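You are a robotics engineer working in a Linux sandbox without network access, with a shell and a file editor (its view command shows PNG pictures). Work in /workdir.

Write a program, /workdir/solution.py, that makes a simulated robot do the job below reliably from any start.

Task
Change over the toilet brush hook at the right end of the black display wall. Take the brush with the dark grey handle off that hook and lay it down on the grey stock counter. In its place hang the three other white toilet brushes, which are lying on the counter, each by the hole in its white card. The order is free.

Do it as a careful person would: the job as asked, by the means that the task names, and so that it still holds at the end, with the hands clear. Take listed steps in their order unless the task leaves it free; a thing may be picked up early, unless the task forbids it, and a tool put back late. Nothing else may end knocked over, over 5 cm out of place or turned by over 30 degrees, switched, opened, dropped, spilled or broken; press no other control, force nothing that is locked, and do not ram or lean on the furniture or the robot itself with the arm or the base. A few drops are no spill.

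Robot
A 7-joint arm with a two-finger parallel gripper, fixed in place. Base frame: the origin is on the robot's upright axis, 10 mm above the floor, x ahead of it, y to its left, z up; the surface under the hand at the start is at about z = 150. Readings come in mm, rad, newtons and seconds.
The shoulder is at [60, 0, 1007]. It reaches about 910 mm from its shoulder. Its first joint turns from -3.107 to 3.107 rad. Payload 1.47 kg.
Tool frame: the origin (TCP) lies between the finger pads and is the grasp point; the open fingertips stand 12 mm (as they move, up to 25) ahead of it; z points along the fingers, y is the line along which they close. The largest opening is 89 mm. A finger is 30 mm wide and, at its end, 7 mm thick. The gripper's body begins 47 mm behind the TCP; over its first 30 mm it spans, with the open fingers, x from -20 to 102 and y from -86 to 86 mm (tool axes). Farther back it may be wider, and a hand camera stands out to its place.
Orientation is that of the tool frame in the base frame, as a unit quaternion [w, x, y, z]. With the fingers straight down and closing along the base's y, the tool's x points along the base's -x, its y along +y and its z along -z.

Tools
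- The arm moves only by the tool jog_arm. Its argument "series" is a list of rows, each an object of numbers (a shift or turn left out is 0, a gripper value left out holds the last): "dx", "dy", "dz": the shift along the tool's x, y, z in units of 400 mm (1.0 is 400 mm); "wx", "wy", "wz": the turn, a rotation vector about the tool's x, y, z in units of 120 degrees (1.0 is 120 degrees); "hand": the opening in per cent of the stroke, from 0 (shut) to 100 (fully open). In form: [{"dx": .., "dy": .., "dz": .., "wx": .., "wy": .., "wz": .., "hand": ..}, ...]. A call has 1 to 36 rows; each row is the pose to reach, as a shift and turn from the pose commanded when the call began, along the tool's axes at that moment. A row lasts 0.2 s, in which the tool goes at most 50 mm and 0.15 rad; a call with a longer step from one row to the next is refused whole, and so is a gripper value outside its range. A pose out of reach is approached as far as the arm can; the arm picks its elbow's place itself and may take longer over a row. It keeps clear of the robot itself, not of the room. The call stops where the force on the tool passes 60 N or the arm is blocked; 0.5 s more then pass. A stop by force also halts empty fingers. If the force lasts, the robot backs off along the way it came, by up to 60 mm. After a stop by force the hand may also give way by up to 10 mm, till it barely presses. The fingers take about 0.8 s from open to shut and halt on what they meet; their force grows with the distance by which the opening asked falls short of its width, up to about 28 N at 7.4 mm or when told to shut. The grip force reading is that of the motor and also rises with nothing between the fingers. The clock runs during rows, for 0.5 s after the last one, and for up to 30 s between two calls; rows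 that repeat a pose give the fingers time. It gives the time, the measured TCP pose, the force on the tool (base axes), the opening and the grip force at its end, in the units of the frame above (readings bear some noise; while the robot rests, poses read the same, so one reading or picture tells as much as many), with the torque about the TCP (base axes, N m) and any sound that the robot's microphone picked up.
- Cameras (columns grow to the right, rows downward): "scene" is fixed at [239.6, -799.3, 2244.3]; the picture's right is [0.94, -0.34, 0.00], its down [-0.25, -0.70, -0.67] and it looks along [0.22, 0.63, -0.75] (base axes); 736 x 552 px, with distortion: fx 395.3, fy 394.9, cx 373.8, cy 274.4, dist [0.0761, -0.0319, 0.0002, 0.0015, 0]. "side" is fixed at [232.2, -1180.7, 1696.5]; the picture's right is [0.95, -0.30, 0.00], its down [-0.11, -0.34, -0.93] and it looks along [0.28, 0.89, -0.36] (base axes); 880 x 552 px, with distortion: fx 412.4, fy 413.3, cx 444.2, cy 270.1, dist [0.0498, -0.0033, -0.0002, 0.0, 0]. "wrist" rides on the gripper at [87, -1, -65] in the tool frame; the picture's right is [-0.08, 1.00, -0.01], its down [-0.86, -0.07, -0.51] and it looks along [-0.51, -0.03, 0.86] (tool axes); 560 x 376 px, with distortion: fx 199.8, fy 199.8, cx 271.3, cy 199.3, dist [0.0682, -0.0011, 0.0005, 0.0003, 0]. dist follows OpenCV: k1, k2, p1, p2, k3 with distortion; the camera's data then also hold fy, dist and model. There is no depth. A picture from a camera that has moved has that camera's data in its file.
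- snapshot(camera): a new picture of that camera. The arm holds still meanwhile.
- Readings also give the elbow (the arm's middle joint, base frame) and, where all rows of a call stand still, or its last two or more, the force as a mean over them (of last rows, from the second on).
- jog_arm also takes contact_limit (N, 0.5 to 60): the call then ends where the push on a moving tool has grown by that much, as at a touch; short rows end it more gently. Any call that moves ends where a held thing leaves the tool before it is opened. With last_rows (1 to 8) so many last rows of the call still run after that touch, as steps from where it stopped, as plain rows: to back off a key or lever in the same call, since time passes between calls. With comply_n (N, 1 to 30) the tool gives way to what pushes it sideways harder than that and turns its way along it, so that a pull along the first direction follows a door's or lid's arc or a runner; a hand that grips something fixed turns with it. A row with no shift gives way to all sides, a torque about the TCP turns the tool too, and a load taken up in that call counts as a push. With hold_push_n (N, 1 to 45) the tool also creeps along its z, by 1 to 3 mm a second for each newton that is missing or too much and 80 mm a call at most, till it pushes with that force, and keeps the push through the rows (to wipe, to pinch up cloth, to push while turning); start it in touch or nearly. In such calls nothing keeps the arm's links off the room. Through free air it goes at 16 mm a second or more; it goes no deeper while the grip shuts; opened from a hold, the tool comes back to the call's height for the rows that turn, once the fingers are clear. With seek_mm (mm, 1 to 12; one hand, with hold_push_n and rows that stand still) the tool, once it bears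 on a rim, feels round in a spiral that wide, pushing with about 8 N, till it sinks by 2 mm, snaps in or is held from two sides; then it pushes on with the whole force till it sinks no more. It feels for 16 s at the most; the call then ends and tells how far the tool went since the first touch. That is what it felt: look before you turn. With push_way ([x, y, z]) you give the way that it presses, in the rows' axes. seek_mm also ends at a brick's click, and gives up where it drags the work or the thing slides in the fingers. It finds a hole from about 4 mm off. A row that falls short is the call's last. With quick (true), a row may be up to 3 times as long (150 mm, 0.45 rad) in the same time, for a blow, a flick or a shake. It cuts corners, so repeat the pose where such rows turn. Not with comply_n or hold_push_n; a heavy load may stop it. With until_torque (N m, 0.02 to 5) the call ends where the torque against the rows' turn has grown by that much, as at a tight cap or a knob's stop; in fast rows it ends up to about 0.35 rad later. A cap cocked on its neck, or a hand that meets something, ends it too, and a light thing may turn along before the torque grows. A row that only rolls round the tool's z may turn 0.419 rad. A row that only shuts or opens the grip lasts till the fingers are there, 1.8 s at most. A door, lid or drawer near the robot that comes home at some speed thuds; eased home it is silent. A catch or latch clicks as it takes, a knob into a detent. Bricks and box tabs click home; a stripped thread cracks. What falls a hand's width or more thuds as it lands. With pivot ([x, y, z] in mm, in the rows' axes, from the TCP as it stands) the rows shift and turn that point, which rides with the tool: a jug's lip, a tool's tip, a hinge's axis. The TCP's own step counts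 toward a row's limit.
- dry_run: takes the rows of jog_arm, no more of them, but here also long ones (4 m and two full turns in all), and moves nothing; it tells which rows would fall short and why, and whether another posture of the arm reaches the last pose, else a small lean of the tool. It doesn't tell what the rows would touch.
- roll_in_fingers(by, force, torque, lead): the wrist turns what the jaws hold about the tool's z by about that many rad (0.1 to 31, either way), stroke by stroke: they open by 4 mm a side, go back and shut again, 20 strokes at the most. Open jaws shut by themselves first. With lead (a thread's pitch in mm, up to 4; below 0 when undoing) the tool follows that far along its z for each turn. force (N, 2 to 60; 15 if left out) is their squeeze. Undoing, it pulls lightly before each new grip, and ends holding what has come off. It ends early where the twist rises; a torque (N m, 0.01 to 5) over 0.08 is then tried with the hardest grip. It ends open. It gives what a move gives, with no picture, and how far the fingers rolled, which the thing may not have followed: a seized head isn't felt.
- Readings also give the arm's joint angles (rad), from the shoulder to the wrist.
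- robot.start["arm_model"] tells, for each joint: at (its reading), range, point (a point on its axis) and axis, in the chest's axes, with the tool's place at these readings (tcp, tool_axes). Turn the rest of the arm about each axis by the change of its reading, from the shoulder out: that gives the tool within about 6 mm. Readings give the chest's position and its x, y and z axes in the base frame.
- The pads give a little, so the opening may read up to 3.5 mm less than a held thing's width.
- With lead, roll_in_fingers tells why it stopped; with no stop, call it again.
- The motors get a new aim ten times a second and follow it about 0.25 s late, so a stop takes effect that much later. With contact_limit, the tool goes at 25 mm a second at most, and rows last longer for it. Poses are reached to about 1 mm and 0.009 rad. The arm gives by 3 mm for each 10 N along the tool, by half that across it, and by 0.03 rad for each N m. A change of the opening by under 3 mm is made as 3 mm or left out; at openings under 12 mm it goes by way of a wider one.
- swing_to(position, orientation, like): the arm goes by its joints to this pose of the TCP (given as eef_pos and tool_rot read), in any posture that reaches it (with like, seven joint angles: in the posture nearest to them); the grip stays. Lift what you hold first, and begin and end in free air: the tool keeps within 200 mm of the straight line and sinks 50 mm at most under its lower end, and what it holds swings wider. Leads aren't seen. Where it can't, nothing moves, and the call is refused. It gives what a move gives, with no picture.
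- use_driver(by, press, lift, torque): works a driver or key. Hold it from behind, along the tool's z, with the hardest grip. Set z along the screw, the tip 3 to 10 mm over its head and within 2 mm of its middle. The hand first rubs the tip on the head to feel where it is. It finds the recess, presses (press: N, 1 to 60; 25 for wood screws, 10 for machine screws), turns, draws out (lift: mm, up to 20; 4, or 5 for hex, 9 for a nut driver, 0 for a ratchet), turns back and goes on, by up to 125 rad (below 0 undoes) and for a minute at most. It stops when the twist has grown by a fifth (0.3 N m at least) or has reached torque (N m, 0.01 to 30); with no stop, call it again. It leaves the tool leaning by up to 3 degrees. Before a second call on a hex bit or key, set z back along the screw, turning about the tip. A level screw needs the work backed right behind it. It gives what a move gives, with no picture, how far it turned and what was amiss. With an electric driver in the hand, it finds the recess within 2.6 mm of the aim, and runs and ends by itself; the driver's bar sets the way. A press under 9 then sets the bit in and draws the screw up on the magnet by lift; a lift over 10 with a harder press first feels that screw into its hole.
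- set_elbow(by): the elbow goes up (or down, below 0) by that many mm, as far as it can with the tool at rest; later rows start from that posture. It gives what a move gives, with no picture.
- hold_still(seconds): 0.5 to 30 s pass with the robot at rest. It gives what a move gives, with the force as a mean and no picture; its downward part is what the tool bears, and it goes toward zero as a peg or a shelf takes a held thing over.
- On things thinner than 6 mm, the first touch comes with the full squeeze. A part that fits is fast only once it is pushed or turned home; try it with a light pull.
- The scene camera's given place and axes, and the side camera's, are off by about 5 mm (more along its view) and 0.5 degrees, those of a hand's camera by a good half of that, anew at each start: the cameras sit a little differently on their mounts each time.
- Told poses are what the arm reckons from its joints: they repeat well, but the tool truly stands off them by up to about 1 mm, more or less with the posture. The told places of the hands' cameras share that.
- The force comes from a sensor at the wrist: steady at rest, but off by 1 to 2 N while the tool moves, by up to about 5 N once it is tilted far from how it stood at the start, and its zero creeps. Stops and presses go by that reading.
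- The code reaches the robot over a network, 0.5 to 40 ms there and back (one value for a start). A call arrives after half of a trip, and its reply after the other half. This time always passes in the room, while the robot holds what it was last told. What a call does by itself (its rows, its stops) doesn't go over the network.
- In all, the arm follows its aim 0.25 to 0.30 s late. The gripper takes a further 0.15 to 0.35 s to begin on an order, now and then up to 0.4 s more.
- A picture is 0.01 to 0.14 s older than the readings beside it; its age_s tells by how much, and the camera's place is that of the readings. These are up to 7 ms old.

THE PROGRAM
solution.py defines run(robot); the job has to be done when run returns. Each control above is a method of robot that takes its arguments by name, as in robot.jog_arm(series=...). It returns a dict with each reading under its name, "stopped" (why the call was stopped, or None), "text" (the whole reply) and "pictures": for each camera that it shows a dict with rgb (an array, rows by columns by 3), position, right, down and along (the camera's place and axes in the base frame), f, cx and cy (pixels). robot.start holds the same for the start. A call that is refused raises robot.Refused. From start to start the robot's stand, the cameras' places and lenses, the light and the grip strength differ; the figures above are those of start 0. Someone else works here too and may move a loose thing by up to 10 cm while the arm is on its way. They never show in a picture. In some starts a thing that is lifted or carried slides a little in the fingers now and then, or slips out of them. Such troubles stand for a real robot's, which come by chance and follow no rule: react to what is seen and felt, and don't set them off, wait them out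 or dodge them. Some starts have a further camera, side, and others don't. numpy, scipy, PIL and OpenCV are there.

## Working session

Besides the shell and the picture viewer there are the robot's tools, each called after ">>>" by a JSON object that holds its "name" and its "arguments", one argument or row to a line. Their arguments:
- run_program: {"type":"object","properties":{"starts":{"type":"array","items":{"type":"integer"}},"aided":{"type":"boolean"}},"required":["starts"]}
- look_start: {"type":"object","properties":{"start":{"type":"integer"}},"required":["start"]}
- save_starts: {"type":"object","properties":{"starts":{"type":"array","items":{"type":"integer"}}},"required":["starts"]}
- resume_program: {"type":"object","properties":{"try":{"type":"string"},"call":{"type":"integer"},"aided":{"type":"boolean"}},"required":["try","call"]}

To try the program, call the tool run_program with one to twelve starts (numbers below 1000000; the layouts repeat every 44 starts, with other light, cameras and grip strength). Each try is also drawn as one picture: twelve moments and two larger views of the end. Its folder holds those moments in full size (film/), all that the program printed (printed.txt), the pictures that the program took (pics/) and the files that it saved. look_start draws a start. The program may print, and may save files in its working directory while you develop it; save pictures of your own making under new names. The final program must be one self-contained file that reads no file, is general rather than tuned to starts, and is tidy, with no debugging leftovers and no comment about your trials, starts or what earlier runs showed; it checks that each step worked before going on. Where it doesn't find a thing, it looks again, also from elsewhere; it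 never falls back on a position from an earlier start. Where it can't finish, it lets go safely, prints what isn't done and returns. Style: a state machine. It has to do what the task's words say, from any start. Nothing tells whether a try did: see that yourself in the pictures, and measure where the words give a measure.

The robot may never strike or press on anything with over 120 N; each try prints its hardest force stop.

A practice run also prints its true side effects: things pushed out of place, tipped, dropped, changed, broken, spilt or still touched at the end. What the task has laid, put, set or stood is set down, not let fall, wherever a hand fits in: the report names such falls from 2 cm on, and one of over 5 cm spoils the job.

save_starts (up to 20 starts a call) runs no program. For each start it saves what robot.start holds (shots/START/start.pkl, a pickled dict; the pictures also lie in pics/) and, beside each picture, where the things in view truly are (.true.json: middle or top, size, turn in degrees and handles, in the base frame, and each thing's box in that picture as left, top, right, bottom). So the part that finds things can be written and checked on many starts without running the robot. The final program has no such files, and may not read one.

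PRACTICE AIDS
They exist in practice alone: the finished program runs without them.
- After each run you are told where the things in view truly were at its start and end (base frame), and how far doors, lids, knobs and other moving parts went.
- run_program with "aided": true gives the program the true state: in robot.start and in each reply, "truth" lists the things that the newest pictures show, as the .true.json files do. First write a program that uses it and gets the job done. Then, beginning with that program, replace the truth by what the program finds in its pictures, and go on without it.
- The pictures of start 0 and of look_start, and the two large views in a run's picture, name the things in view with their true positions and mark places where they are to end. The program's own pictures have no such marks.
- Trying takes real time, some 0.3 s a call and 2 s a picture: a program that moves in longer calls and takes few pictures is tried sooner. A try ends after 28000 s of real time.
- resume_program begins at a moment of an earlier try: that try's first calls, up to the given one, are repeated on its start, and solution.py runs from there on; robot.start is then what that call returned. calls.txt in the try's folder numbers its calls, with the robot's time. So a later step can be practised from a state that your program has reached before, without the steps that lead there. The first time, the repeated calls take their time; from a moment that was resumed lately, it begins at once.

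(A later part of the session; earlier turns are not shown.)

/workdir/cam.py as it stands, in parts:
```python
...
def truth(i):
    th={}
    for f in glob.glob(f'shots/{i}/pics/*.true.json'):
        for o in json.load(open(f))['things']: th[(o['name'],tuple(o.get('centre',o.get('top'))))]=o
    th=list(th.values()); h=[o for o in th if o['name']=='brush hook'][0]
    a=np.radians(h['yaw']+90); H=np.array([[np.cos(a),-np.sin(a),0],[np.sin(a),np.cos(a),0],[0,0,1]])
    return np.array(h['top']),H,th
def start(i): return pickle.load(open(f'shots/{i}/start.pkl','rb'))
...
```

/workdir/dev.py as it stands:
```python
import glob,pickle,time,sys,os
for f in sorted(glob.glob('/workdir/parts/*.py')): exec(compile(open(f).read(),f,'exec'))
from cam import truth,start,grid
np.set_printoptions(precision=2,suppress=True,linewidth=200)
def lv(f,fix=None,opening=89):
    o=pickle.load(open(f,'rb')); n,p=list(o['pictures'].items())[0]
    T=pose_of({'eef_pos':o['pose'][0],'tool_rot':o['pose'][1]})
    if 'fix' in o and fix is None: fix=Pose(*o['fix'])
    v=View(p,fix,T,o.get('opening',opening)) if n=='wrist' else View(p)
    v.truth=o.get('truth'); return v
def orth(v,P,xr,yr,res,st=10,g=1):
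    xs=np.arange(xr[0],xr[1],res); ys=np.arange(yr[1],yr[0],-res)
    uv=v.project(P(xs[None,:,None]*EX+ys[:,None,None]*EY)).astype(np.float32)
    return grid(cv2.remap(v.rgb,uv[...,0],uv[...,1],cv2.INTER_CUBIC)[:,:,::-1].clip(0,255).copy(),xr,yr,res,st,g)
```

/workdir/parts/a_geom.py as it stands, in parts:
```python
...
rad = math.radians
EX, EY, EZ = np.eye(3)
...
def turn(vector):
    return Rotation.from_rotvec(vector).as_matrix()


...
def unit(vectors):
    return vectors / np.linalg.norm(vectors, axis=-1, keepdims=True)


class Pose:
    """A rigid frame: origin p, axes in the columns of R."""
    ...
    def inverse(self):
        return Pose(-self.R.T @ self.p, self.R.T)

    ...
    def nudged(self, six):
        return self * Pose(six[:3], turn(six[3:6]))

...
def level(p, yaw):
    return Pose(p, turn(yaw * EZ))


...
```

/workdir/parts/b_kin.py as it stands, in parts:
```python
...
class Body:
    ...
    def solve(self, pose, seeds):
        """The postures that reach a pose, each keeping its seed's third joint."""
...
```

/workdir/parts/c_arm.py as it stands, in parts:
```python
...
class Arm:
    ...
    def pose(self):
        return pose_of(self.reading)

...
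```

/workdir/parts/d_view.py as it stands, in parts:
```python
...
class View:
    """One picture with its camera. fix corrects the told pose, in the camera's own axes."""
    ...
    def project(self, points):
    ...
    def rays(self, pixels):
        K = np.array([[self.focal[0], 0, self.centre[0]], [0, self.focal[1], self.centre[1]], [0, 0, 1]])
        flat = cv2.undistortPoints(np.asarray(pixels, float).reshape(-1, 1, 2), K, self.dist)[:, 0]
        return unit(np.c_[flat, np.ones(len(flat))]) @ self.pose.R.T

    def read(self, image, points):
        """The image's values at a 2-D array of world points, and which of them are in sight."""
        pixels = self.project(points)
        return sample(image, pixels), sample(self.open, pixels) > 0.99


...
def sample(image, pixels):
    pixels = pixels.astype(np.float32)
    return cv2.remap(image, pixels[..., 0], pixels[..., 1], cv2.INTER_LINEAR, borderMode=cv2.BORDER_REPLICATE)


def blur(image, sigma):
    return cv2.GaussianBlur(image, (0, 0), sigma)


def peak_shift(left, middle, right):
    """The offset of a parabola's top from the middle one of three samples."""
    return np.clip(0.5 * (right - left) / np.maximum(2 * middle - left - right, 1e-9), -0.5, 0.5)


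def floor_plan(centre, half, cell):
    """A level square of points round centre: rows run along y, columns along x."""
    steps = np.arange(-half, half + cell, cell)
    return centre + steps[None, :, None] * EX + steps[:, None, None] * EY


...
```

View /workdir/v/a.png

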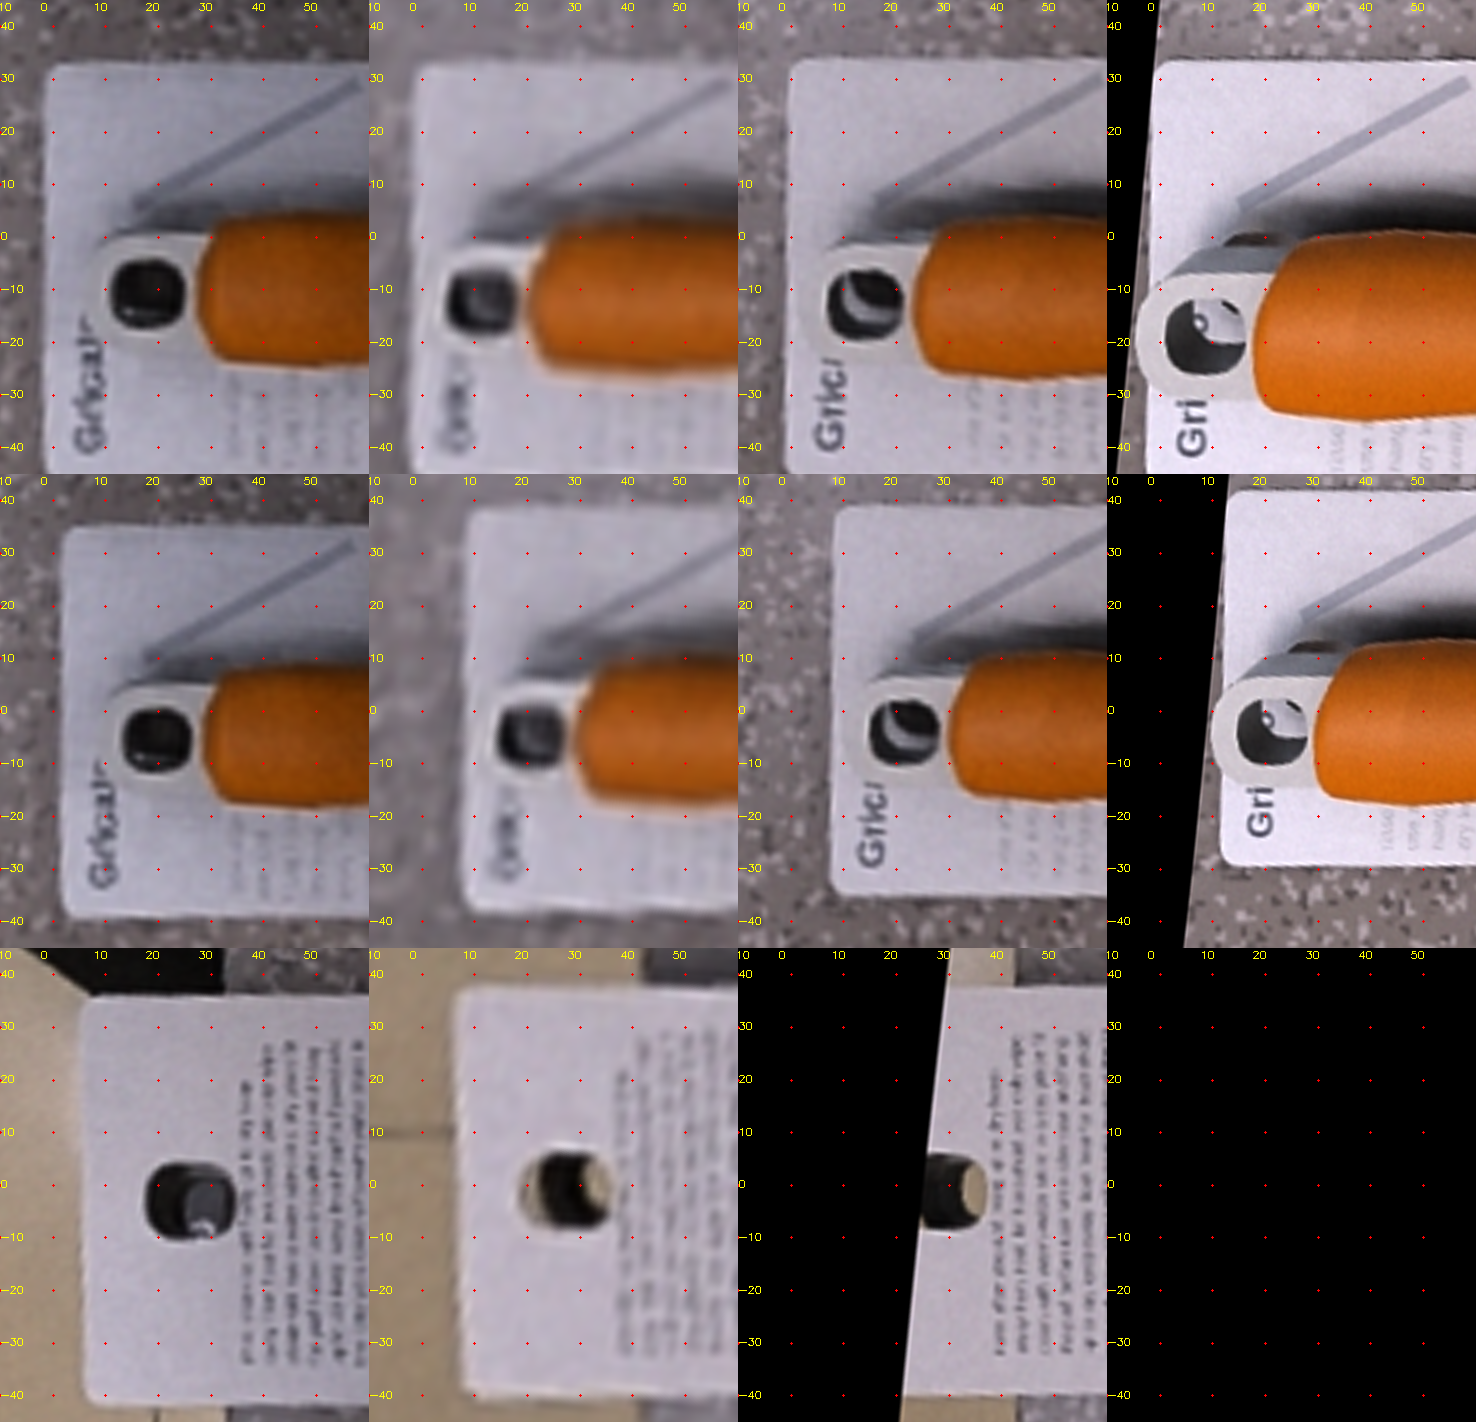

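```bash
cd /workdir; cat > parts/e_fit.py <<'E'


# ---------------------------------------------------------------- fitting outlines to pictures

def edge(begin, end, spacing=3.0, radii=(0, 0)):
    """Rows (point, tangent, radius) along an edge that has the thing on its left as seen."""
    begin, end = np.array(begin, float), np.array(end, float)
    count = int(np.linalg.norm(end - begin) / spacing) + 2
    return np.c_[np.linspace(begin, end, count), np.tile(unit(end - begin), (count, 1)),
                 np.linspace(*radii, count)]


def rod(begin, end, radii, spacing=3.0):
    """Both sides of a round rod."""
    return np.r_[edge(begin, end, spacing, radii), edge(end, begin, spacing, radii[::-1])]


def silhouette(outline, eye):
    """Where an outline's edges lie when seen from eye, and their outward directions."""
    points, tangents, radii = outline[:, :3], outline[:, 3:6], outline[:, 6:7]
    sight = eye - points
    sight -= tangents * (sight * tangents).sum(axis=1, keepdims=True)
    outward = np.cross(tangents, unit(sight))
    share = np.minimum(radii / np.linalg.norm(sight, axis=1, keepdims=True), 0.9)
    return points + radii * (share * unit(sight) + np.sqrt(1 - share ** 2) * outward), outward


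def find_edges(view, image, outline, pose, search):
    """Look across each edge, up to search mm, for the place where the image drops outwards."""
    points, outward = silhouette(outline, pose.inverse()(view.pose.p))
    pixels = view.project(pose(points))
    along = unit(view.project(pose(points + 0.5 * outline[:, 3:6])) - pixels)
    across = view.project(pose(points + outward)) - pixels
    across -= along * (across * along).sum(axis=1, keepdims=True)
    reach = np.maximum(2.0, search * np.linalg.norm(across, axis=1))
    across = unit(across)
    steps = np.arange(-2 * int(min(reach.max(), 40)) - 4, 2 * int(min(reach.max(), 40)) + 5) / 2
    profile = np.mean([sample(image, (pixels + side * along)[:, None] + steps[:, None] * across[:, None])
                       for side in (-1.5, -0.5, 0.5, 1.5)], axis=0)
    drop = -ndimage.gaussian_filter1d(profile, 1.6, axis=1, order=1, mode="nearest")
    best = (drop * np.maximum(0, 1 - (steps / (1.3 * reach[:, None])) ** 2))[:, 1:-1].argmax(axis=1) + 1
    before, top, after = (drop[np.arange(len(best)), best + k] for k in (-1, 0, 1))
    offset = steps[best] + peak_shift(before, top, after) / 2
    seen = sample(view.open, pixels[None])[0] > 0.99
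    weight = seen * (top >= np.maximum(before, after)) * np.clip((top - 1) / 2, 0, 1)
    return points, pixels + offset[:, None] * across, across, weight, seen


def fit_outline(sights, pose, spread, searches):
    """Move a pose till its outlines lie on the edges of the sights (view, image, outline).

    spread tells how far the pose may be off. Returns the pose and, for each sight, one value
    per outline row: 1 on an edge, 0 off it, NaN out of sight.
    """
    change = np.zeros(6)

    def misfit(values):
        moved = pose.nudged(values * spread)
        return np.concatenate([((view.project(moved(points)) - found) * across).sum(axis=1)
                               for (view, _, _), (points, found, across, _, _) in zip(sights, edges)])

    for search in searches:
        edges = [find_edges(*sight, pose.nudged(change * spread), search) for sight in sights]
        strength = np.concatenate([found[3] for found in edges])
        for scale in np.geomspace(max(1, search), max(0.5, search / 6), 5):
            errors = misfit(change)
            J = np.array([(misfit(change + 0.01 * step) - errors) / 0.01 for step in np.eye(6)])
            weighted = J * strength / (1 + (errors / scale) ** 2) ** 2
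            change -= np.linalg.solve(weighted @ J.T + np.eye(6), weighted @ errors + change)
    hits = np.where(np.concatenate([found[4] for found in edges]),
                    (np.abs(misfit(change)) < 1) & (strength > 0.2), np.nan)
    return pose.nudged(change * spread), np.split(hits, np.cumsum([len(s[2]) for s in sights])[:-1])


def support(hits):
    """The share of the edge rows in sight that lie on an edge; a few rows alone count for little."""
    return float(np.nansum(hits) / (np.isfinite(hits).sum() + 2))
E
cat > parts/f_find.py <<'E'


# ---------------------------------------------------------------- the carded brushes
# A brush's frame lies on its shaft at the card's lower edge, x towards the hole, z up as it lay.

CARD_LENGTH, CARD_WIDTH, CARD_OFFSET = 165.0, 79.0, 11.0
HOLE_X = 144.5
SHAFT_HEIGHT = 12.0


def spot_brushes(view, centre, half):
    """Rough poses of lying brushes: a pale shaft with a wide card at one end, bristles at the other."""
    cell = 4.0
    plan = floor_plan(centre + SHAFT_HEIGHT * EZ, half, cell)
    pale, seen = view.read(blur(view.rgb.min(axis=2), 0.6), plan)
    pale = np.log(np.where(seen, pale, np.median(pale[seen]) if seen.any() else 0) + 20).astype(np.float32)
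    size, middle = pale.shape, (len(pale) - 1) / 2
    best, heading = np.zeros(size, np.float32), np.zeros(size)
    for degrees in range(0, 360, 3):
        spin = cv2.getRotationMatrix2D((middle, middle), degrees, 1)
        turned = cv2.warpAffine(pale, spin, size, borderMode=cv2.BORDER_REPLICATE)

        def strip(x0, x1, y, width):
            mean = cv2.blur(turned, (int((x1 - x0) / cell) | 1, int(width / cell) | 1))
            return np.roll(mean, (-round(y / cell), -round((x0 + x1) / 2 / cell)), axis=(0, 1))

        parts = []
        for x in (-185, -125, -65):
            beside = np.maximum(strip(x, x + 50, 20, 8), strip(x, x + 50, -20, 8))
            parts.append(strip(x, x + 50, 0, 8) - beside)
        for y in (-26, 26):
            beside = strip(-50, -10, y, 12)
            parts.append(np.minimum(strip(10, 50, y, 12), strip(60, 150, y, 12) + 0.1) - beside)
        parts.append(strip(-185, -15, 0, 60) - strip(-265, -215, 0, 52))
        score = np.exp(np.log(np.clip(parts, 1e-4, 0.5)).mean(axis=0)).astype(np.float32)
        score = cv2.warpAffine(score, spin, size, flags=cv2.WARP_INVERSE_MAP | cv2.INTER_LINEAR)
        heading[score > best] = rad(degrees)
        best = np.maximum(best, score)
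    peaks = np.argwhere((best == ndimage.maximum_filter(best, 15)) & (best > 0.12))
    peaks = sorted(map(tuple, peaks), key=lambda peak: -best[peak])[:8]
    return [(level(plan[peak], heading[peak]), float(best[peak])) for peak in peaks]


def room_heading(view):
    """The direction of the room's level edges, to within a quarter turn."""
    lines = cv2.createLineSegmentDetector().detect(np.uint8(16 * np.sqrt(view.grey.clip(0, 254))))[0][:, 0]
    lengths = np.linalg.norm(lines[:, :2] - lines[:, 2:], axis=1)
    normals = unit(np.cross(view.rays(lines[:, :2]), view.rays(lines[:, 2:])))
    useful = (lengths > 20) & (np.abs(normals[:, 2]) > 0.1) & (np.abs(normals[:, 2]) < 0.95)
    headings = np.arctan2(normals[useful, 1], normals[useful, 0])
    trials = np.radians(np.arange(0, 90, 0.1))
    votes = np.exp((np.cos(4 * (headings - trials[:, None])) - 1) / (4 * rad(1)) ** 2) @ lengths[useful]
    return float(trials[votes.argmax()])
E
cat > t1.py <<'E'
exec(open('dev.py').read())
for i in range(0,60):
    s=start(i); O,H,th=truth(i); F=Pose(O,H); v=View(s['pictures']['scene'])
    t=time.time(); r=spot_brushes(v,np.array([60,0,907.]),1050); t=time.time()-t
    tb=[level(o['centre'],rad(o['yaw']+90)+(0 if abs(F.inverse()(o['centre'])[1]+553)>20 and o['name'][0]=='o' else math.pi))((68,0,0)) for o in th if 'toilet' in o['name']]
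    e=(np.degrees(room_heading(v)-F.yaw)+45)%90-45
    print(i,f'{t:.1f}s yaw {e:.1f}',' '.join(f'{sc:.2f}:{min(np.linalg.norm((p.p-b)[:2]) for b in tb):.0f}' for p,sc in r[:5]))
E
python3 t1.py
```

```text
0 1.6s yaw 0.3 0.45:8 0.43:7 0.43:14 0.39:1312 0.38:753
1 1.7s yaw 0.3 0.46:5 0.44:798 0.43:15 0.42:19 0.37:677
2 1.6s yaw 0.4 0.47:4 0.47:30 0.45:17 0.34:611 0.33:804
3 1.6s yaw 0.7 0.50:8 0.48:14 0.47:8 0.45:955 0.44:1038
4 1.6s yaw 0.1 0.48:9 0.47:27 0.47:20 0.37:811 0.34:880
5 1.6s yaw -0.2 0.50:18 0.49:8 0.49:18 0.43:1057 0.40:950
6 1.5s yaw 0.4 0.49:1030 0.48:1074 0.46:987 0.45:13 0.44:14
7 1.7s yaw 0.1 0.46:1222 0.46:23 0.43:18 0.42:19 0.32:869
8 1.7s yaw 0.9 0.46:28 0.44:7 0.43:13 0.40:1016 0.38:863
9 1.7s yaw 0.6 0.47:13 0.46:19 0.46:21 0.46:688 0.40:1117
10 1.6s yaw 0.0 0.47:35 0.47:14 0.45:20 0.44:898 0.40:943
11 1.8s yaw -0.7 0.48:18 0.47:7 0.46:6 0.46:703 0.43:882
12 1.8s yaw -0.1 0.49:6 0.49:18 0.48:4 0.45:733 0.44:609
13 1.8s yaw -0.4 0.49:28 0.49:7 0.47:7 0.45:792 0.39:874
14 1.7s yaw 0.9 0.44:22 0.43:5 0.42:592 0.41:9 0.39:1016
15 1.6s yaw 0.3 0.45:7 0.45:6 0.44:9 0.44:685 0.40:841
16 1.8s yaw -0.2 0.49:652 0.47:8 0.46:14 0.46:17 0.37:843
17 1.8s yaw 0.1 0.47:686 0.46:20 0.45:1075 0.45:17 0.45:5
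18 1.6s yaw -0.1 0.44:761 0.42:1381 0.40:616 0.39:585 0.39:648
19 1.6s yaw 0.2 0.47:8 0.47:12 0.46:12 0.36:840 0.35:1036
20 1.7s yaw -0.8 0.46:18 0.45:606 0.45:16 0.44:15 0.40:993
21 1.6s yaw 0.3 0.49:17 0.49:25 0.48:8 0.43:769 0.40:732
22 1.6s yaw -0.2 0.48:4 0.47:22 0.47:10 0.44:1040 0.42:920
23 1.6s yaw -0.5 0.48:1121 0.47:1155 0.47:22 0.47:604 0.46:4
24 1.6s yaw -0.1 0.47:828 0.47:21 0.46:8 0.46:684 0.46:4
25 1.6s yaw -0.5 0.49:13 0.49:30 0.49:21 0.47:634 0.45:580
26 1.6s yaw -0.1 0.45:9 0.44:11 0.43:9 0.41:667 0.39:802
27 1.7s yaw 0.4 0.45:15 0.44:22 0.43:14 0.39:948 0.38:616
28 1.6s yaw 0.3 0.49:653 0.48:630 0.48:658 0.46:20 0.45:697
29 1.5s yaw 0.7 0.46:32 0.45:10 0.45:18 0.40:825 0.39:1101
30 1.5s yaw 0.0 0.50:11 0.49:17 0.49:31 0.39:825 0.37:1102
31 1.5s yaw -0.1 0.47:6 0.41:15 0.40:10 0.34:629 0.32:887
32 1.6s yaw -0.3 0.45:17 0.43:19 0.43:13 0.42:851 0.41:805
33 1.6s yaw 0.5 0.45:28 0.44:12 0.43:9 0.39:940 0.38:776
34 1.6s yaw 0.3 0.45:5 0.43:14 0.43:19 0.40:622 0.36:994
35 1.6s yaw -0.2 0.43:5 0.41:11 0.40:1235 0.40:578 0.39:25
36 1.5s yaw -0.2 0.48:602 0.45:1101 0.44:38 0.43:707 0.42:29
37 1.5s yaw -0.6 0.50:9 0.48:24 0.48:8 0.44:559 0.32:873
38 1.6s yaw 0.6 0.48:10 0.48:21 0.47:6 0.41:589 0.40:613
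39 1.6s yaw 0.3 0.50:14 0.50:16 0.50:19 0.50:19 0.50:22
40 1.6s yaw 0.6 0.49:806 0.48:17 0.44:8 0.41:7 0.35:598
41 1.6s yaw 0.1 0.47:23 0.44:12 0.44:19 0.31:685 0.31:1151
42 1.6s yaw -0.6 0.47:14 0.46:18 0.45:19 0.34:816 0.33:668
43 1.6s yaw -0.5 0.47:12 0.45:16 0.45:12 0.38:707 0.31:528
44 1.5s yaw 0.0 0.46:3 0.46:13 0.45:30 0.37:608 0.32:512
45 1.5s yaw 0.3 0.47:15 0.46:2 0.45:7 0.39:576 0.37:801
46 1.5s yaw 0.7 0.49:17 0.48:32 0.48:26 0.32:1219 0.29:732
47 1.6s yaw 0.6 0.50:11 0.49:11 0.49:16 0.39:953 0.37:1198
48 1.5s yaw -0.5 0.47:10 0.46:10 0.45:13 0.39:990 0.38:843
49 1.5s yaw -0.7 0.48:15 0.47:18 0.47:6 0.41:788 0.34:828
50 1.5s yaw -0.6 0.50:12 0.49:9 0.48:21 0.36:979 0.30:793
51 1.6s yaw -0.5 0.48:15 0.48:372 0.48:36 0.47:20 0.41:327
52 1.5s yaw 0.5 0.46:12 0.46:38 0.44:24 0.44:793 0.43:596
53 1.5s yaw 0.6 0.46:3 0.46:24 0.45:14 0.41:1291 0.40:921
54 1.6s yaw 0.6 0.45:804 0.45:14 0.44:10 0.44:24 0.36:1245
55 1.6s yaw -0.5 0.50:17 0.49:33 0.49:21 0.40:580 0.40:541
56 1.5s yaw -0.2 0.48:14 0.46:9 0.45:9 0.38:847 0.37:1117
57 1.6s yaw -0.2 0.43:22 0.42:625 0.41:8 0.41:12 0.39:835
58 1.6s yaw 0.9 0.49:15 0.48:13 0.48:16 0.38:734 0.38:968
59 1.6s yaw -0.1 0.47:19 0.45:6 0.45:1 0.40:1217 0.38:970
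```

```bash
cd /workdir; python3 - <<'E'
s=open('parts/f_find.py').read()
a=s.index("        parts = []\n"); b=s.index("        score = cv2.warpAffine(score")
s=s[:a]+'''        white, ground = [], []
        for x in (-185, -125, -65):
            white.append(strip(x, x + 50, 0, 8))
            ground.append(np.maximum(strip(x, x + 50, 22, 8), strip(x, x + 50, -22, 8)))
        for y in (-26, 26):
            white += [strip(8, 32, y, 12), strip(50, 150, y, 12)]
            ground += [strip(-32, -8, y, 12), strip(-130, -40, y, 12)]
        white, ground = np.array(white), np.array(ground)
        bristles = ground.mean(axis=0) - strip(-265, -215, 0, 52)
        card_end = white.mean(axis=0) - strip(180, 200, 0, 60) + 0.2
        contrast = np.log(np.clip([*(white - ground), bristles, card_end], 1e-4, 0.4)).mean(axis=0)
        score = np.exp(contrast - 2.5 * white.std(axis=0) - 2 * ground.std(axis=0))
'''+s[b:]
s=s.replace("maximum_filter(best, 15)) & (best > 0.12)","maximum_filter(best, 19)) & (best > 0.08)")
open('parts/f_find.py','w').write(s)
E
cat > t1.py <<'E'
exec(open('dev.py').read())
out=[]
for i in range(0,60):
    s=start(i); O,H,th=truth(i); F=Pose(O,H); v=View(s['pictures']['scene'])
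    r=spot_brushes(v,np.array([60,0,907.]),1050)
    tb=[level(o['centre'],rad(o['yaw']+90)+(0 if abs(F.inverse()(o['centre'])[1]+553)>20 and o['name'][0]=='o' else math.pi))((68,0,0)) for o in th if 'toilet' in o['name']]
    e=[(sc,min(np.linalg.norm((p.p-b)[:2]) for b in tb)) for p,sc in r]
    good=[x for x in e if x[1]<45]; bad=[x[0] for x in e if x[1]>=45]
    out.append(f"{i}: n{len(good)} {min(x[0] for x in good):.2f}-{good[0][0]:.2f} e{max(x[1] for x in good):.0f} bad {max(bad+[0]):.2f}")
for k in range(0,60,4): print(' | '.join(out[k:k+4]))
E
python3 t1.py
```

```text
0: n3 0.34-0.35 e10 bad 0.19 | 1: n3 0.32-0.35 e26 bad 0.15 | 2: n3 0.31-0.34 e28 bad 0.16 | 3: n3 0.33-0.36 e11 bad 0.15
4: n3 0.33-0.36 e20 bad 0.13 | 5: n3 0.34-0.35 e24 bad 0.17 | 6: n3 0.34-0.35 e14 bad 0.17 | 7: n3 0.29-0.32 e18 bad 0.22
8: n3 0.33-0.36 e29 bad 0.13 | 9: n3 0.31-0.33 e20 bad 0.15 | 10: n3 0.33-0.35 e35 bad 0.15 | 11: n3 0.33-0.36 e18 bad 0.18
12: n3 0.33-0.35 e10 bad 0.16 | 13: n3 0.33-0.37 e21 bad 0.16 | 14: n3 0.34-0.35 e25 bad 0.20 | 15: n3 0.34-0.35 e9 bad 0.16
16: n3 0.34-0.36 e23 bad 0.13 | 17: n3 0.30-0.32 e15 bad 0.14 | 18: n3 0.32-0.33 e11 bad 0.15 | 19: n3 0.33-0.36 e8 bad 0.14
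20: n3 0.33-0.34 e16 bad 0.15 | 21: n3 0.33-0.36 e22 bad 0.13 | 22: n3 0.33-0.34 e14 bad 0.12 | 23: n3 0.31-0.34 e15 bad 0.17
24: n3 0.33-0.36 e19 bad 0.19 | 25: n3 0.34-0.36 e30 bad 0.15 | 26: n3 0.31-0.34 e9 bad 0.17 | 27: n3 0.32-0.35 e16 bad 0.14
28: n3 0.34-0.36 e22 bad 0.18 | 29: n3 0.34-0.36 e26 bad 0.20 | 30: n3 0.32-0.36 e19 bad 0.15 | 31: n3 0.26-0.33 e10 bad 0.15
32: n3 0.34-0.36 e17 bad 0.11 | 33: n3 0.34-0.36 e26 bad 0.16 | 34: n3 0.33-0.35 e15 bad 0.13 | 35: n3 0.29-0.32 e24 bad 0.19
36: n3 0.30-0.32 e30 bad 0.26 | 37: n3 0.33-0.35 e12 bad 0.13 | 38: n3 0.33-0.35 e21 bad 0.18 | 39: n3 0.33-0.37 e33 bad 0.12
40: n3 0.27-0.36 e8 bad 0.15 | 41: n3 0.33-0.34 e18 bad 0.18 | 42: n3 0.34-0.35 e21 bad 0.15 | 43: n3 0.31-0.34 e17 bad 0.15
44: n3 0.32-0.34 e26 bad 0.14 | 45: n3 0.34-0.36 e16 bad 0.18 | 46: n3 0.31-0.36 e27 bad 0.12 | 47: n3 0.32-0.36 e13 bad 0.20
48: n3 0.34-0.36 e14 bad 0.14 | 49: n3 0.35-0.36 e22 bad 0.12 | 50: n3 0.33-0.34 e21 bad 0.12 | 51: n3 0.30-0.33 e30 bad 0.15
52: n3 0.31-0.32 e27 bad 0.18 | 53: n3 0.32-0.33 e17 bad 0.14 | 54: n3 0.33-0.37 e20 bad 0.21 | 55: n3 0.34-0.36 e25 bad 0.21
56: n3 0.33-0.36 e9 bad 0.13 | 57: n3 0.34-0.34 e14 bad 0.12 | 58: n3 0.32-0.33 e16 bad 0.22 | 59: n3 0.33-0.34 e14 bad 0.15
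```

```bash
cd /workdir; ls; wc -l parts/*.py
```

```text
base.py
cam.py
crop.py
dev.py
ex1.py
ex2.py
ex3.py
ex4.py
exlib.py
fix28.pkl
mont.py
parts
pics
reach.py
runs
shots
solution.py
start0
stats.py
t1.py
v
   68 parts/a_geom.py
  116 parts/b_kin.py
  107 parts/c_arm.py
  140 parts/d_view.py
   77 parts/e_fit.py
   56 parts/f_find.py
  564 total
```

```bash
cd /workdir; cat parts/a_geom.py parts/b_kin.py parts/c_arm.py
```

```text
import math

import cv2
import numpy as np
from scipy import ndimage, optimize
from scipy.spatial.transform import Rotation

# All lengths are in mm, all angles in radians unless wrapped in rad().
rad = math.radians
EX, EY, EZ = np.eye(3)


class Trouble(Exception):
    """A step did not work out."""


# ---------------------------------------------------------------- geometry

def turn(vector):
    return Rotation.from_rotvec(vector).as_matrix()


def turn_vector(matrix):
    return Rotation.from_matrix(matrix).as_rotvec()


def unit(vectors):
    return vectors / np.linalg.norm(vectors, axis=-1, keepdims=True)


class Pose:
    """A rigid frame: origin p, axes in the columns of R."""

    def __init__(self, p=(0, 0, 0), R=None):
        self.p = np.array(p, float)
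        self.R = np.eye(3) if R is None else np.array(R, float)

    def __call__(self, points):
        return np.asarray(points, float) @ self.R.T + self.p

    def __mul__(self, other):
        return Pose(self(other.p), self.R @ other.R)

    def inverse(self):
        return Pose(-self.R.T @ self.p, self.R.T)

    def shifted(self, by):
        return Pose(self.p + by, self.R)

    def nudged(self, six):
        return self * Pose(six[:3], turn(six[3:6]))

    @property
    def yaw(self):
        return math.atan2(self.R[1, 0], self.R[0, 0])


def level(p, yaw):
    return Pose(p, turn(yaw * EZ))


def pose_of(reply):
    w, x, y, z = reply["tool_rot"]
    return Pose(reply["eef_pos"], Rotation.from_quat([x, y, z, w]).as_matrix())


POINT_DOWN = np.diag([1.0, -1.0, -1.0])            # fingers down, camera towards +x
POINT_AHEAD = turn(-rad(90) * EY) @ POINT_DOWN     # fingers along +x, camera on top


# ---------------------------------------------------------------- the robot's body

def box_distance(points, low, high):
    gap = np.maximum(np.array(low) - points, points - np.array(high))
    return np.linalg.norm(np.maximum(gap, 0), axis=-1) + np.minimum(gap.max(axis=-1), 0)


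def post_distance(points, x, y, radius, low, high):
    out = np.hypot(points[..., 0] - x, points[..., 1] - y) - radius
    over = np.maximum(low - points[..., 2], points[..., 2] - high)
    return np.hypot(np.maximum(out, 0), np.maximum(over, 0)) + np.minimum(np.maximum(out, over), 0)


class Body:
    """The arm's kinematics, and its clearance from the mast, the room and its load."""

    # Spheres (x, y, z, radius) round the gripper and its camera, in the tool frame.
    HAND = np.array([[0, 0, -190, 50], [0, 0, -130, 50], [0, 45, -70, 42], [0, -45, -70, 42],
                     [85, 0, -80, 38]], float)
    # Upright cylinders (x, y, radius, low, high) from the chest: the mast and its head.
    MAST = ((-100, 170, 38, -400, 520), (-75, 150, 112, 498, 590))
    COLUMN = (60, 0, 70, -400, 0)

    def __init__(self, start):
        model = start["arm_model"]
        self.chest = np.array(start["chest position"], float)
        self.zero = np.array(model["at"])
        self.limits = np.array(model["range"])
        self.points = np.array(model["point"]) + self.chest
        self.axes = unit(np.array(model["axis"]))
        self.tool = Pose(np.array(model["tcp"]) + self.chest,
                         turn(turn_vector(np.array(model["tool_axes"]).T)))
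        self.shoulder = self.points[0]
        self.room = []      # boxes to keep off: (frame, low corner, high corner)

    def forward(self, joints):
        """Tool places, tool axes, joint points and joint axes for rows of joint angles."""
        joints = np.atleast_2d(joints)
        R = np.tile(np.eye(3), (len(joints), 1, 1))
        shift = np.zeros((len(joints), 3))
        points, axes = [], []
        for point, axis, angle in zip(self.points, self.axes, (joints - self.zero).T):
            points.append(R @ point + shift)
            axes.append(R @ axis)
            R = R @ turn(angle[:, None] * axis)
            shift = points[-1] - R @ point
        return R @ self.tool.p + shift, R @ self.tool.R, np.stack(points, 1), np.stack(axes, 1)

    def solve(self, pose, seeds):
        """The postures that reach a pose, each keeping its seed's third joint."""
        joints = np.array(np.atleast_2d(seeds), float)
        for _ in range(40):
            place, R, points, axes = self.forward(joints)
            error = np.c_[(pose.p - place) / 300, turn_vector(pose.R @ R.transpose(0, 2, 1))]
            done = np.linalg.norm(error, axis=1) < 1e-3
            if done.all():
                break
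            J = np.concatenate([np.cross(axes, place[:, None] - points) / 300, axes], axis=2)
            J[:, 2] = 0
            step = (J @ np.linalg.solve(J.transpose(0, 2, 1) @ J + 1e-3 * np.eye(6), error[..., None]))[..., 0]
            step /= np.maximum(1, np.abs(step).max(axis=1, keepdims=True) / 0.4)
            joints += step
            joints[:, :6] = np.clip(joints[:, :6], self.limits[:6, 0], self.limits[:6, 1])
            joints[:, 6] = (joints[:, 6] + math.pi) % math.tau - math.pi
        return joints[done]

    def spheres(self, joints):
        """Centres and radii of spheres that cover the moving links, and the tool's poses."""
        place, R, points, axes = self.forward(joints)
        shoulder, upper, elbow, wrist, flange = (points[:, i] for i in (0, 2, 3, 4, 6))
        chain = [(shoulder, 95), ((shoulder + upper) / 2, 70), (upper, 70), (elbow, 88),
                 (wrist - 270 * axes[:, 4], 70), (wrist - 180 * axes[:, 4], 55),
                 (wrist - 90 * axes[:, 4], 65), (wrist, 75), (flange - 97 * axes[:, 6], 55)]
        hand = place[:, None] + self.HAND[:, :3] @ R.transpose(0, 2, 1)
        centres = np.concatenate([np.stack([c for c, _ in chain], 1), hand], axis=1)
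        return centres, np.r_[[r for _, r in chain], self.HAND[:, 3]], place, R

    def clearance(self, joints, load=None):
        """The least gap for each posture; load holds spheres that ride in the tool frame."""
        centres, radii, place, R = self.spheres(joints)
        gaps = [post_distance(centres[:, 7:] - self.chest, *self.COLUMN) - radii[7:]]
        near, near_radii = centres[:, :6], radii[:6]
        if load is not None:
            centres = np.concatenate([centres, place[:, None] + load[:, :3] @ R.transpose(0, 2, 1)], axis=1)
            radii = np.r_[radii, load[:, 3]]
            gaps.append(post_distance(centres[:, 7:] - self.chest, *self.COLUMN) - radii[7:])
        apart = np.linalg.norm(centres[:, 11:, None] - near[:, None], axis=-1) - near_radii
        gaps.append(apart.min(axis=2) - radii[11:])
        gaps += [post_distance(centres - self.chest, *post) - radii for post in self.MAST]
        gaps += [box_distance(frame.inverse()(centres), low, high) - radii for frame, low, high in self.room]
        return np.min([gap.min(axis=1) for gap in gaps], axis=0)

    def cost(self, joints, load=None):
        """How poor each posture is: near obstacles, joint ends, full stretch or a straight wrist."""
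        margin = np.minimum(joints - self.limits[:, 0], self.limits[:, 1] - joints).min(axis=1)
        stretch = np.linalg.norm(self.forward(joints)[2][:, 4] - self.shoulder, axis=1)
        return (0.3 * joints[:, 2] ** 2
                + (np.maximum(0, 50 - self.clearance(joints, load)) / 20) ** 2
                + (np.maximum(0, 0.4 - margin) / 0.15) ** 2
                + (np.maximum(0, stretch - 615) / 14) ** 2
                + (np.maximum(0, 0.5 - joints[:, 5]) / 0.3) ** 2)

    def posture(self, pose, load=None):
        """The best elbow-up posture for a pose and its cost; (None, inf) when out of reach."""
        wrist = pose((0, 0, -247)) - self.shoulder
        bearing = math.atan2(wrist[1], wrist[0])
        seeds = [[bearing - 0.8 * twist, 0.0, twist, 1.7, roll, 1.3, spin] for twist in np.linspace(-1.2, 1.2, 9)
                 for roll, spin in ((0, -1.6), (0, 1.6), (-1.7, 1.5))]
        found = self.solve(pose, seeds)
        found = found[(found[:, 3] < 2.7) & (found[:, 5] > 0.15)]
        if not len(found):
            return None, math.inf
        costs = self.cost(found, load)
        return found[costs.argmin()], float(costs.min())


# ---------------------------------------------------------------- moving

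class Arm:
    """Straight moves, planned swings and the gripper."""

    STROKE = 89.0

    def __init__(self, robot):
        self.robot = robot
        self.body = Body(robot.start)
        self.reading = robot.start
        self.load = None      # spheres round what the hand holds, in the tool frame
        self.dice = np.random.default_rng(0)

    @property
    def pose(self):
        return pose_of(self.reading)

    @property
    def joints(self):
        return np.array(self.reading["joint angles"])

    @property
    def width(self):
        return self.reading["grip_width"]

    def follow(self, poses, origin=None, **options):
        """One row per pose. Rows count from origin, by default from where the tool is read."""
        back = (origin or self.pose).inverse()
        rows = []
        for pose in poses:
            step = back * pose
            values = np.r_[step.p / 400, turn_vector(step.R) / rad(120)]
            rows.append(dict(zip(("dx", "dy", "dz", "wx", "wy", "wz"), values.tolist())))
        self.reading = self.robot.jog_arm(series=rows, **options)
        return not self.reading["stopped"]

    def line(self, goal, pace=25.0, **options):
        """Go straight to a pose at up to pace mm a row; tell whether it was reached."""
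        start = self.pose
        shift, twist = goal.p - start.p, turn_vector(start.R.T @ goal.R)
        count = int(min(36, max(np.linalg.norm(shift) / pace, np.linalg.norm(twist) / 0.1) + 1))
        free = self.follow([Pose(start.p + share * shift, start.R @ turn(share * twist))
                            for share in np.arange(1, count + 1) / count], **options)
        miss = goal.inverse() * self.pose
        return free and np.linalg.norm(miss.p) < 4 and np.linalg.norm(turn_vector(miss.R)) < 0.04

    def grip(self, width):
        self.reading = self.robot.jog_arm(series=[{"hand": min(100.0, 100 * width / self.STROKE)}, {}])
        return self.width

    def feel(self, seconds=0.5):
        """The force and the torque about the TCP, at rest."""
        self.reading = self.robot.hold_still(seconds=seconds)
        return np.array(self.reading["force"]), np.array(self.reading["ft_torque"])

    def travel(self, goal):
        """Swing to a pose along a joint path that keeps the arm and its load clear."""
        end, _ = self.body.posture(goal, self.load)
        if end is None:
            raise Trouble("a pose is out of reach")
        for _ in range(4):
            try:
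                route = self._route(self.joints, end)
                for begin, finish in zip(route, route[1:]):
                    self._swing(begin, finish, goal if finish is end else None)
                return
            except self.robot.Refused as refusal:
                print("REFUSED", refusal)  #DBG
                continue
        raise Trouble("no free way to a pose")

    def _route(self, begin, end):
        """Straight in joint space, or else by the best of many postures in between."""
        shares = np.linspace(0, 1, 16)[:, None]
        ends = self.body.clearance(np.array([begin, end]), self.load)
        wanted = np.minimum(45, np.r_[ends[0] - 5 + 150 * shares[:, 0], ends[1] - 5 + 150 * shares[::-1, 0]])
        middle = (begin + end) / 2
        best, least = middle, math.inf
        for spread in np.r_[0, np.linspace(0.6, 0.1, 200)]:
            via = np.clip(best + spread * self.dice.normal(size=7), *(self.body.limits + [0.2, -0.2]).T)
            path = np.r_[begin + shares * (via - begin), via + shares * (end - via)]
            lack = max(0.0, (wanted - self.body.clearance(path, self.load)).max())
            if spread == 0 and lack == 0:
                return [begin, end]
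            cost = lack / 5 + np.linalg.norm(via - middle)
            if cost < least:
                best, least = via, cost
        print("VIA", best.round(2), round(least, 2), ends.round())  #DBG
        return [begin, best, end]

    def _swing(self, begin, end, goal):
        places, axes, _, _ = self.body.forward(begin + np.linspace(0, 1, 9)[:, None] * (end - begin))
        bulge = np.linalg.norm(places - np.linspace(places[0], places[-1], 9), axis=1).max()
        if bulge > 110 or places[:, 2].min() < min(places[0, 2], places[-1, 2]) - 30:
            self._swing(begin, (begin + end) / 2, None)
            self._swing((begin + end) / 2, end, goal)
            return
        goal = goal or Pose(places[-1], axes[-1])
        x, y, z, w = Rotation.from_matrix(goal.R).as_quat().tolist()
        t0 = self.reading["time"]  #DBG
        self.reading = self.robot.swing_to(position=goal.p.tolist(), orientation=[w, x, y, z], like=end.tolist())
        print("  swing", round(self.reading["time"] - t0, 1), "s dq", np.abs(end - begin).max().round(2), "qerr", np.abs(end - self.joints).max().round(2), "perr", (self.pose.p - goal.p).round(1), self.reading["stopped"])  #DBG
        if self.reading["stopped"]:
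            raise Trouble(f"a swing was stopped: {self.reading['stopped']}")
```

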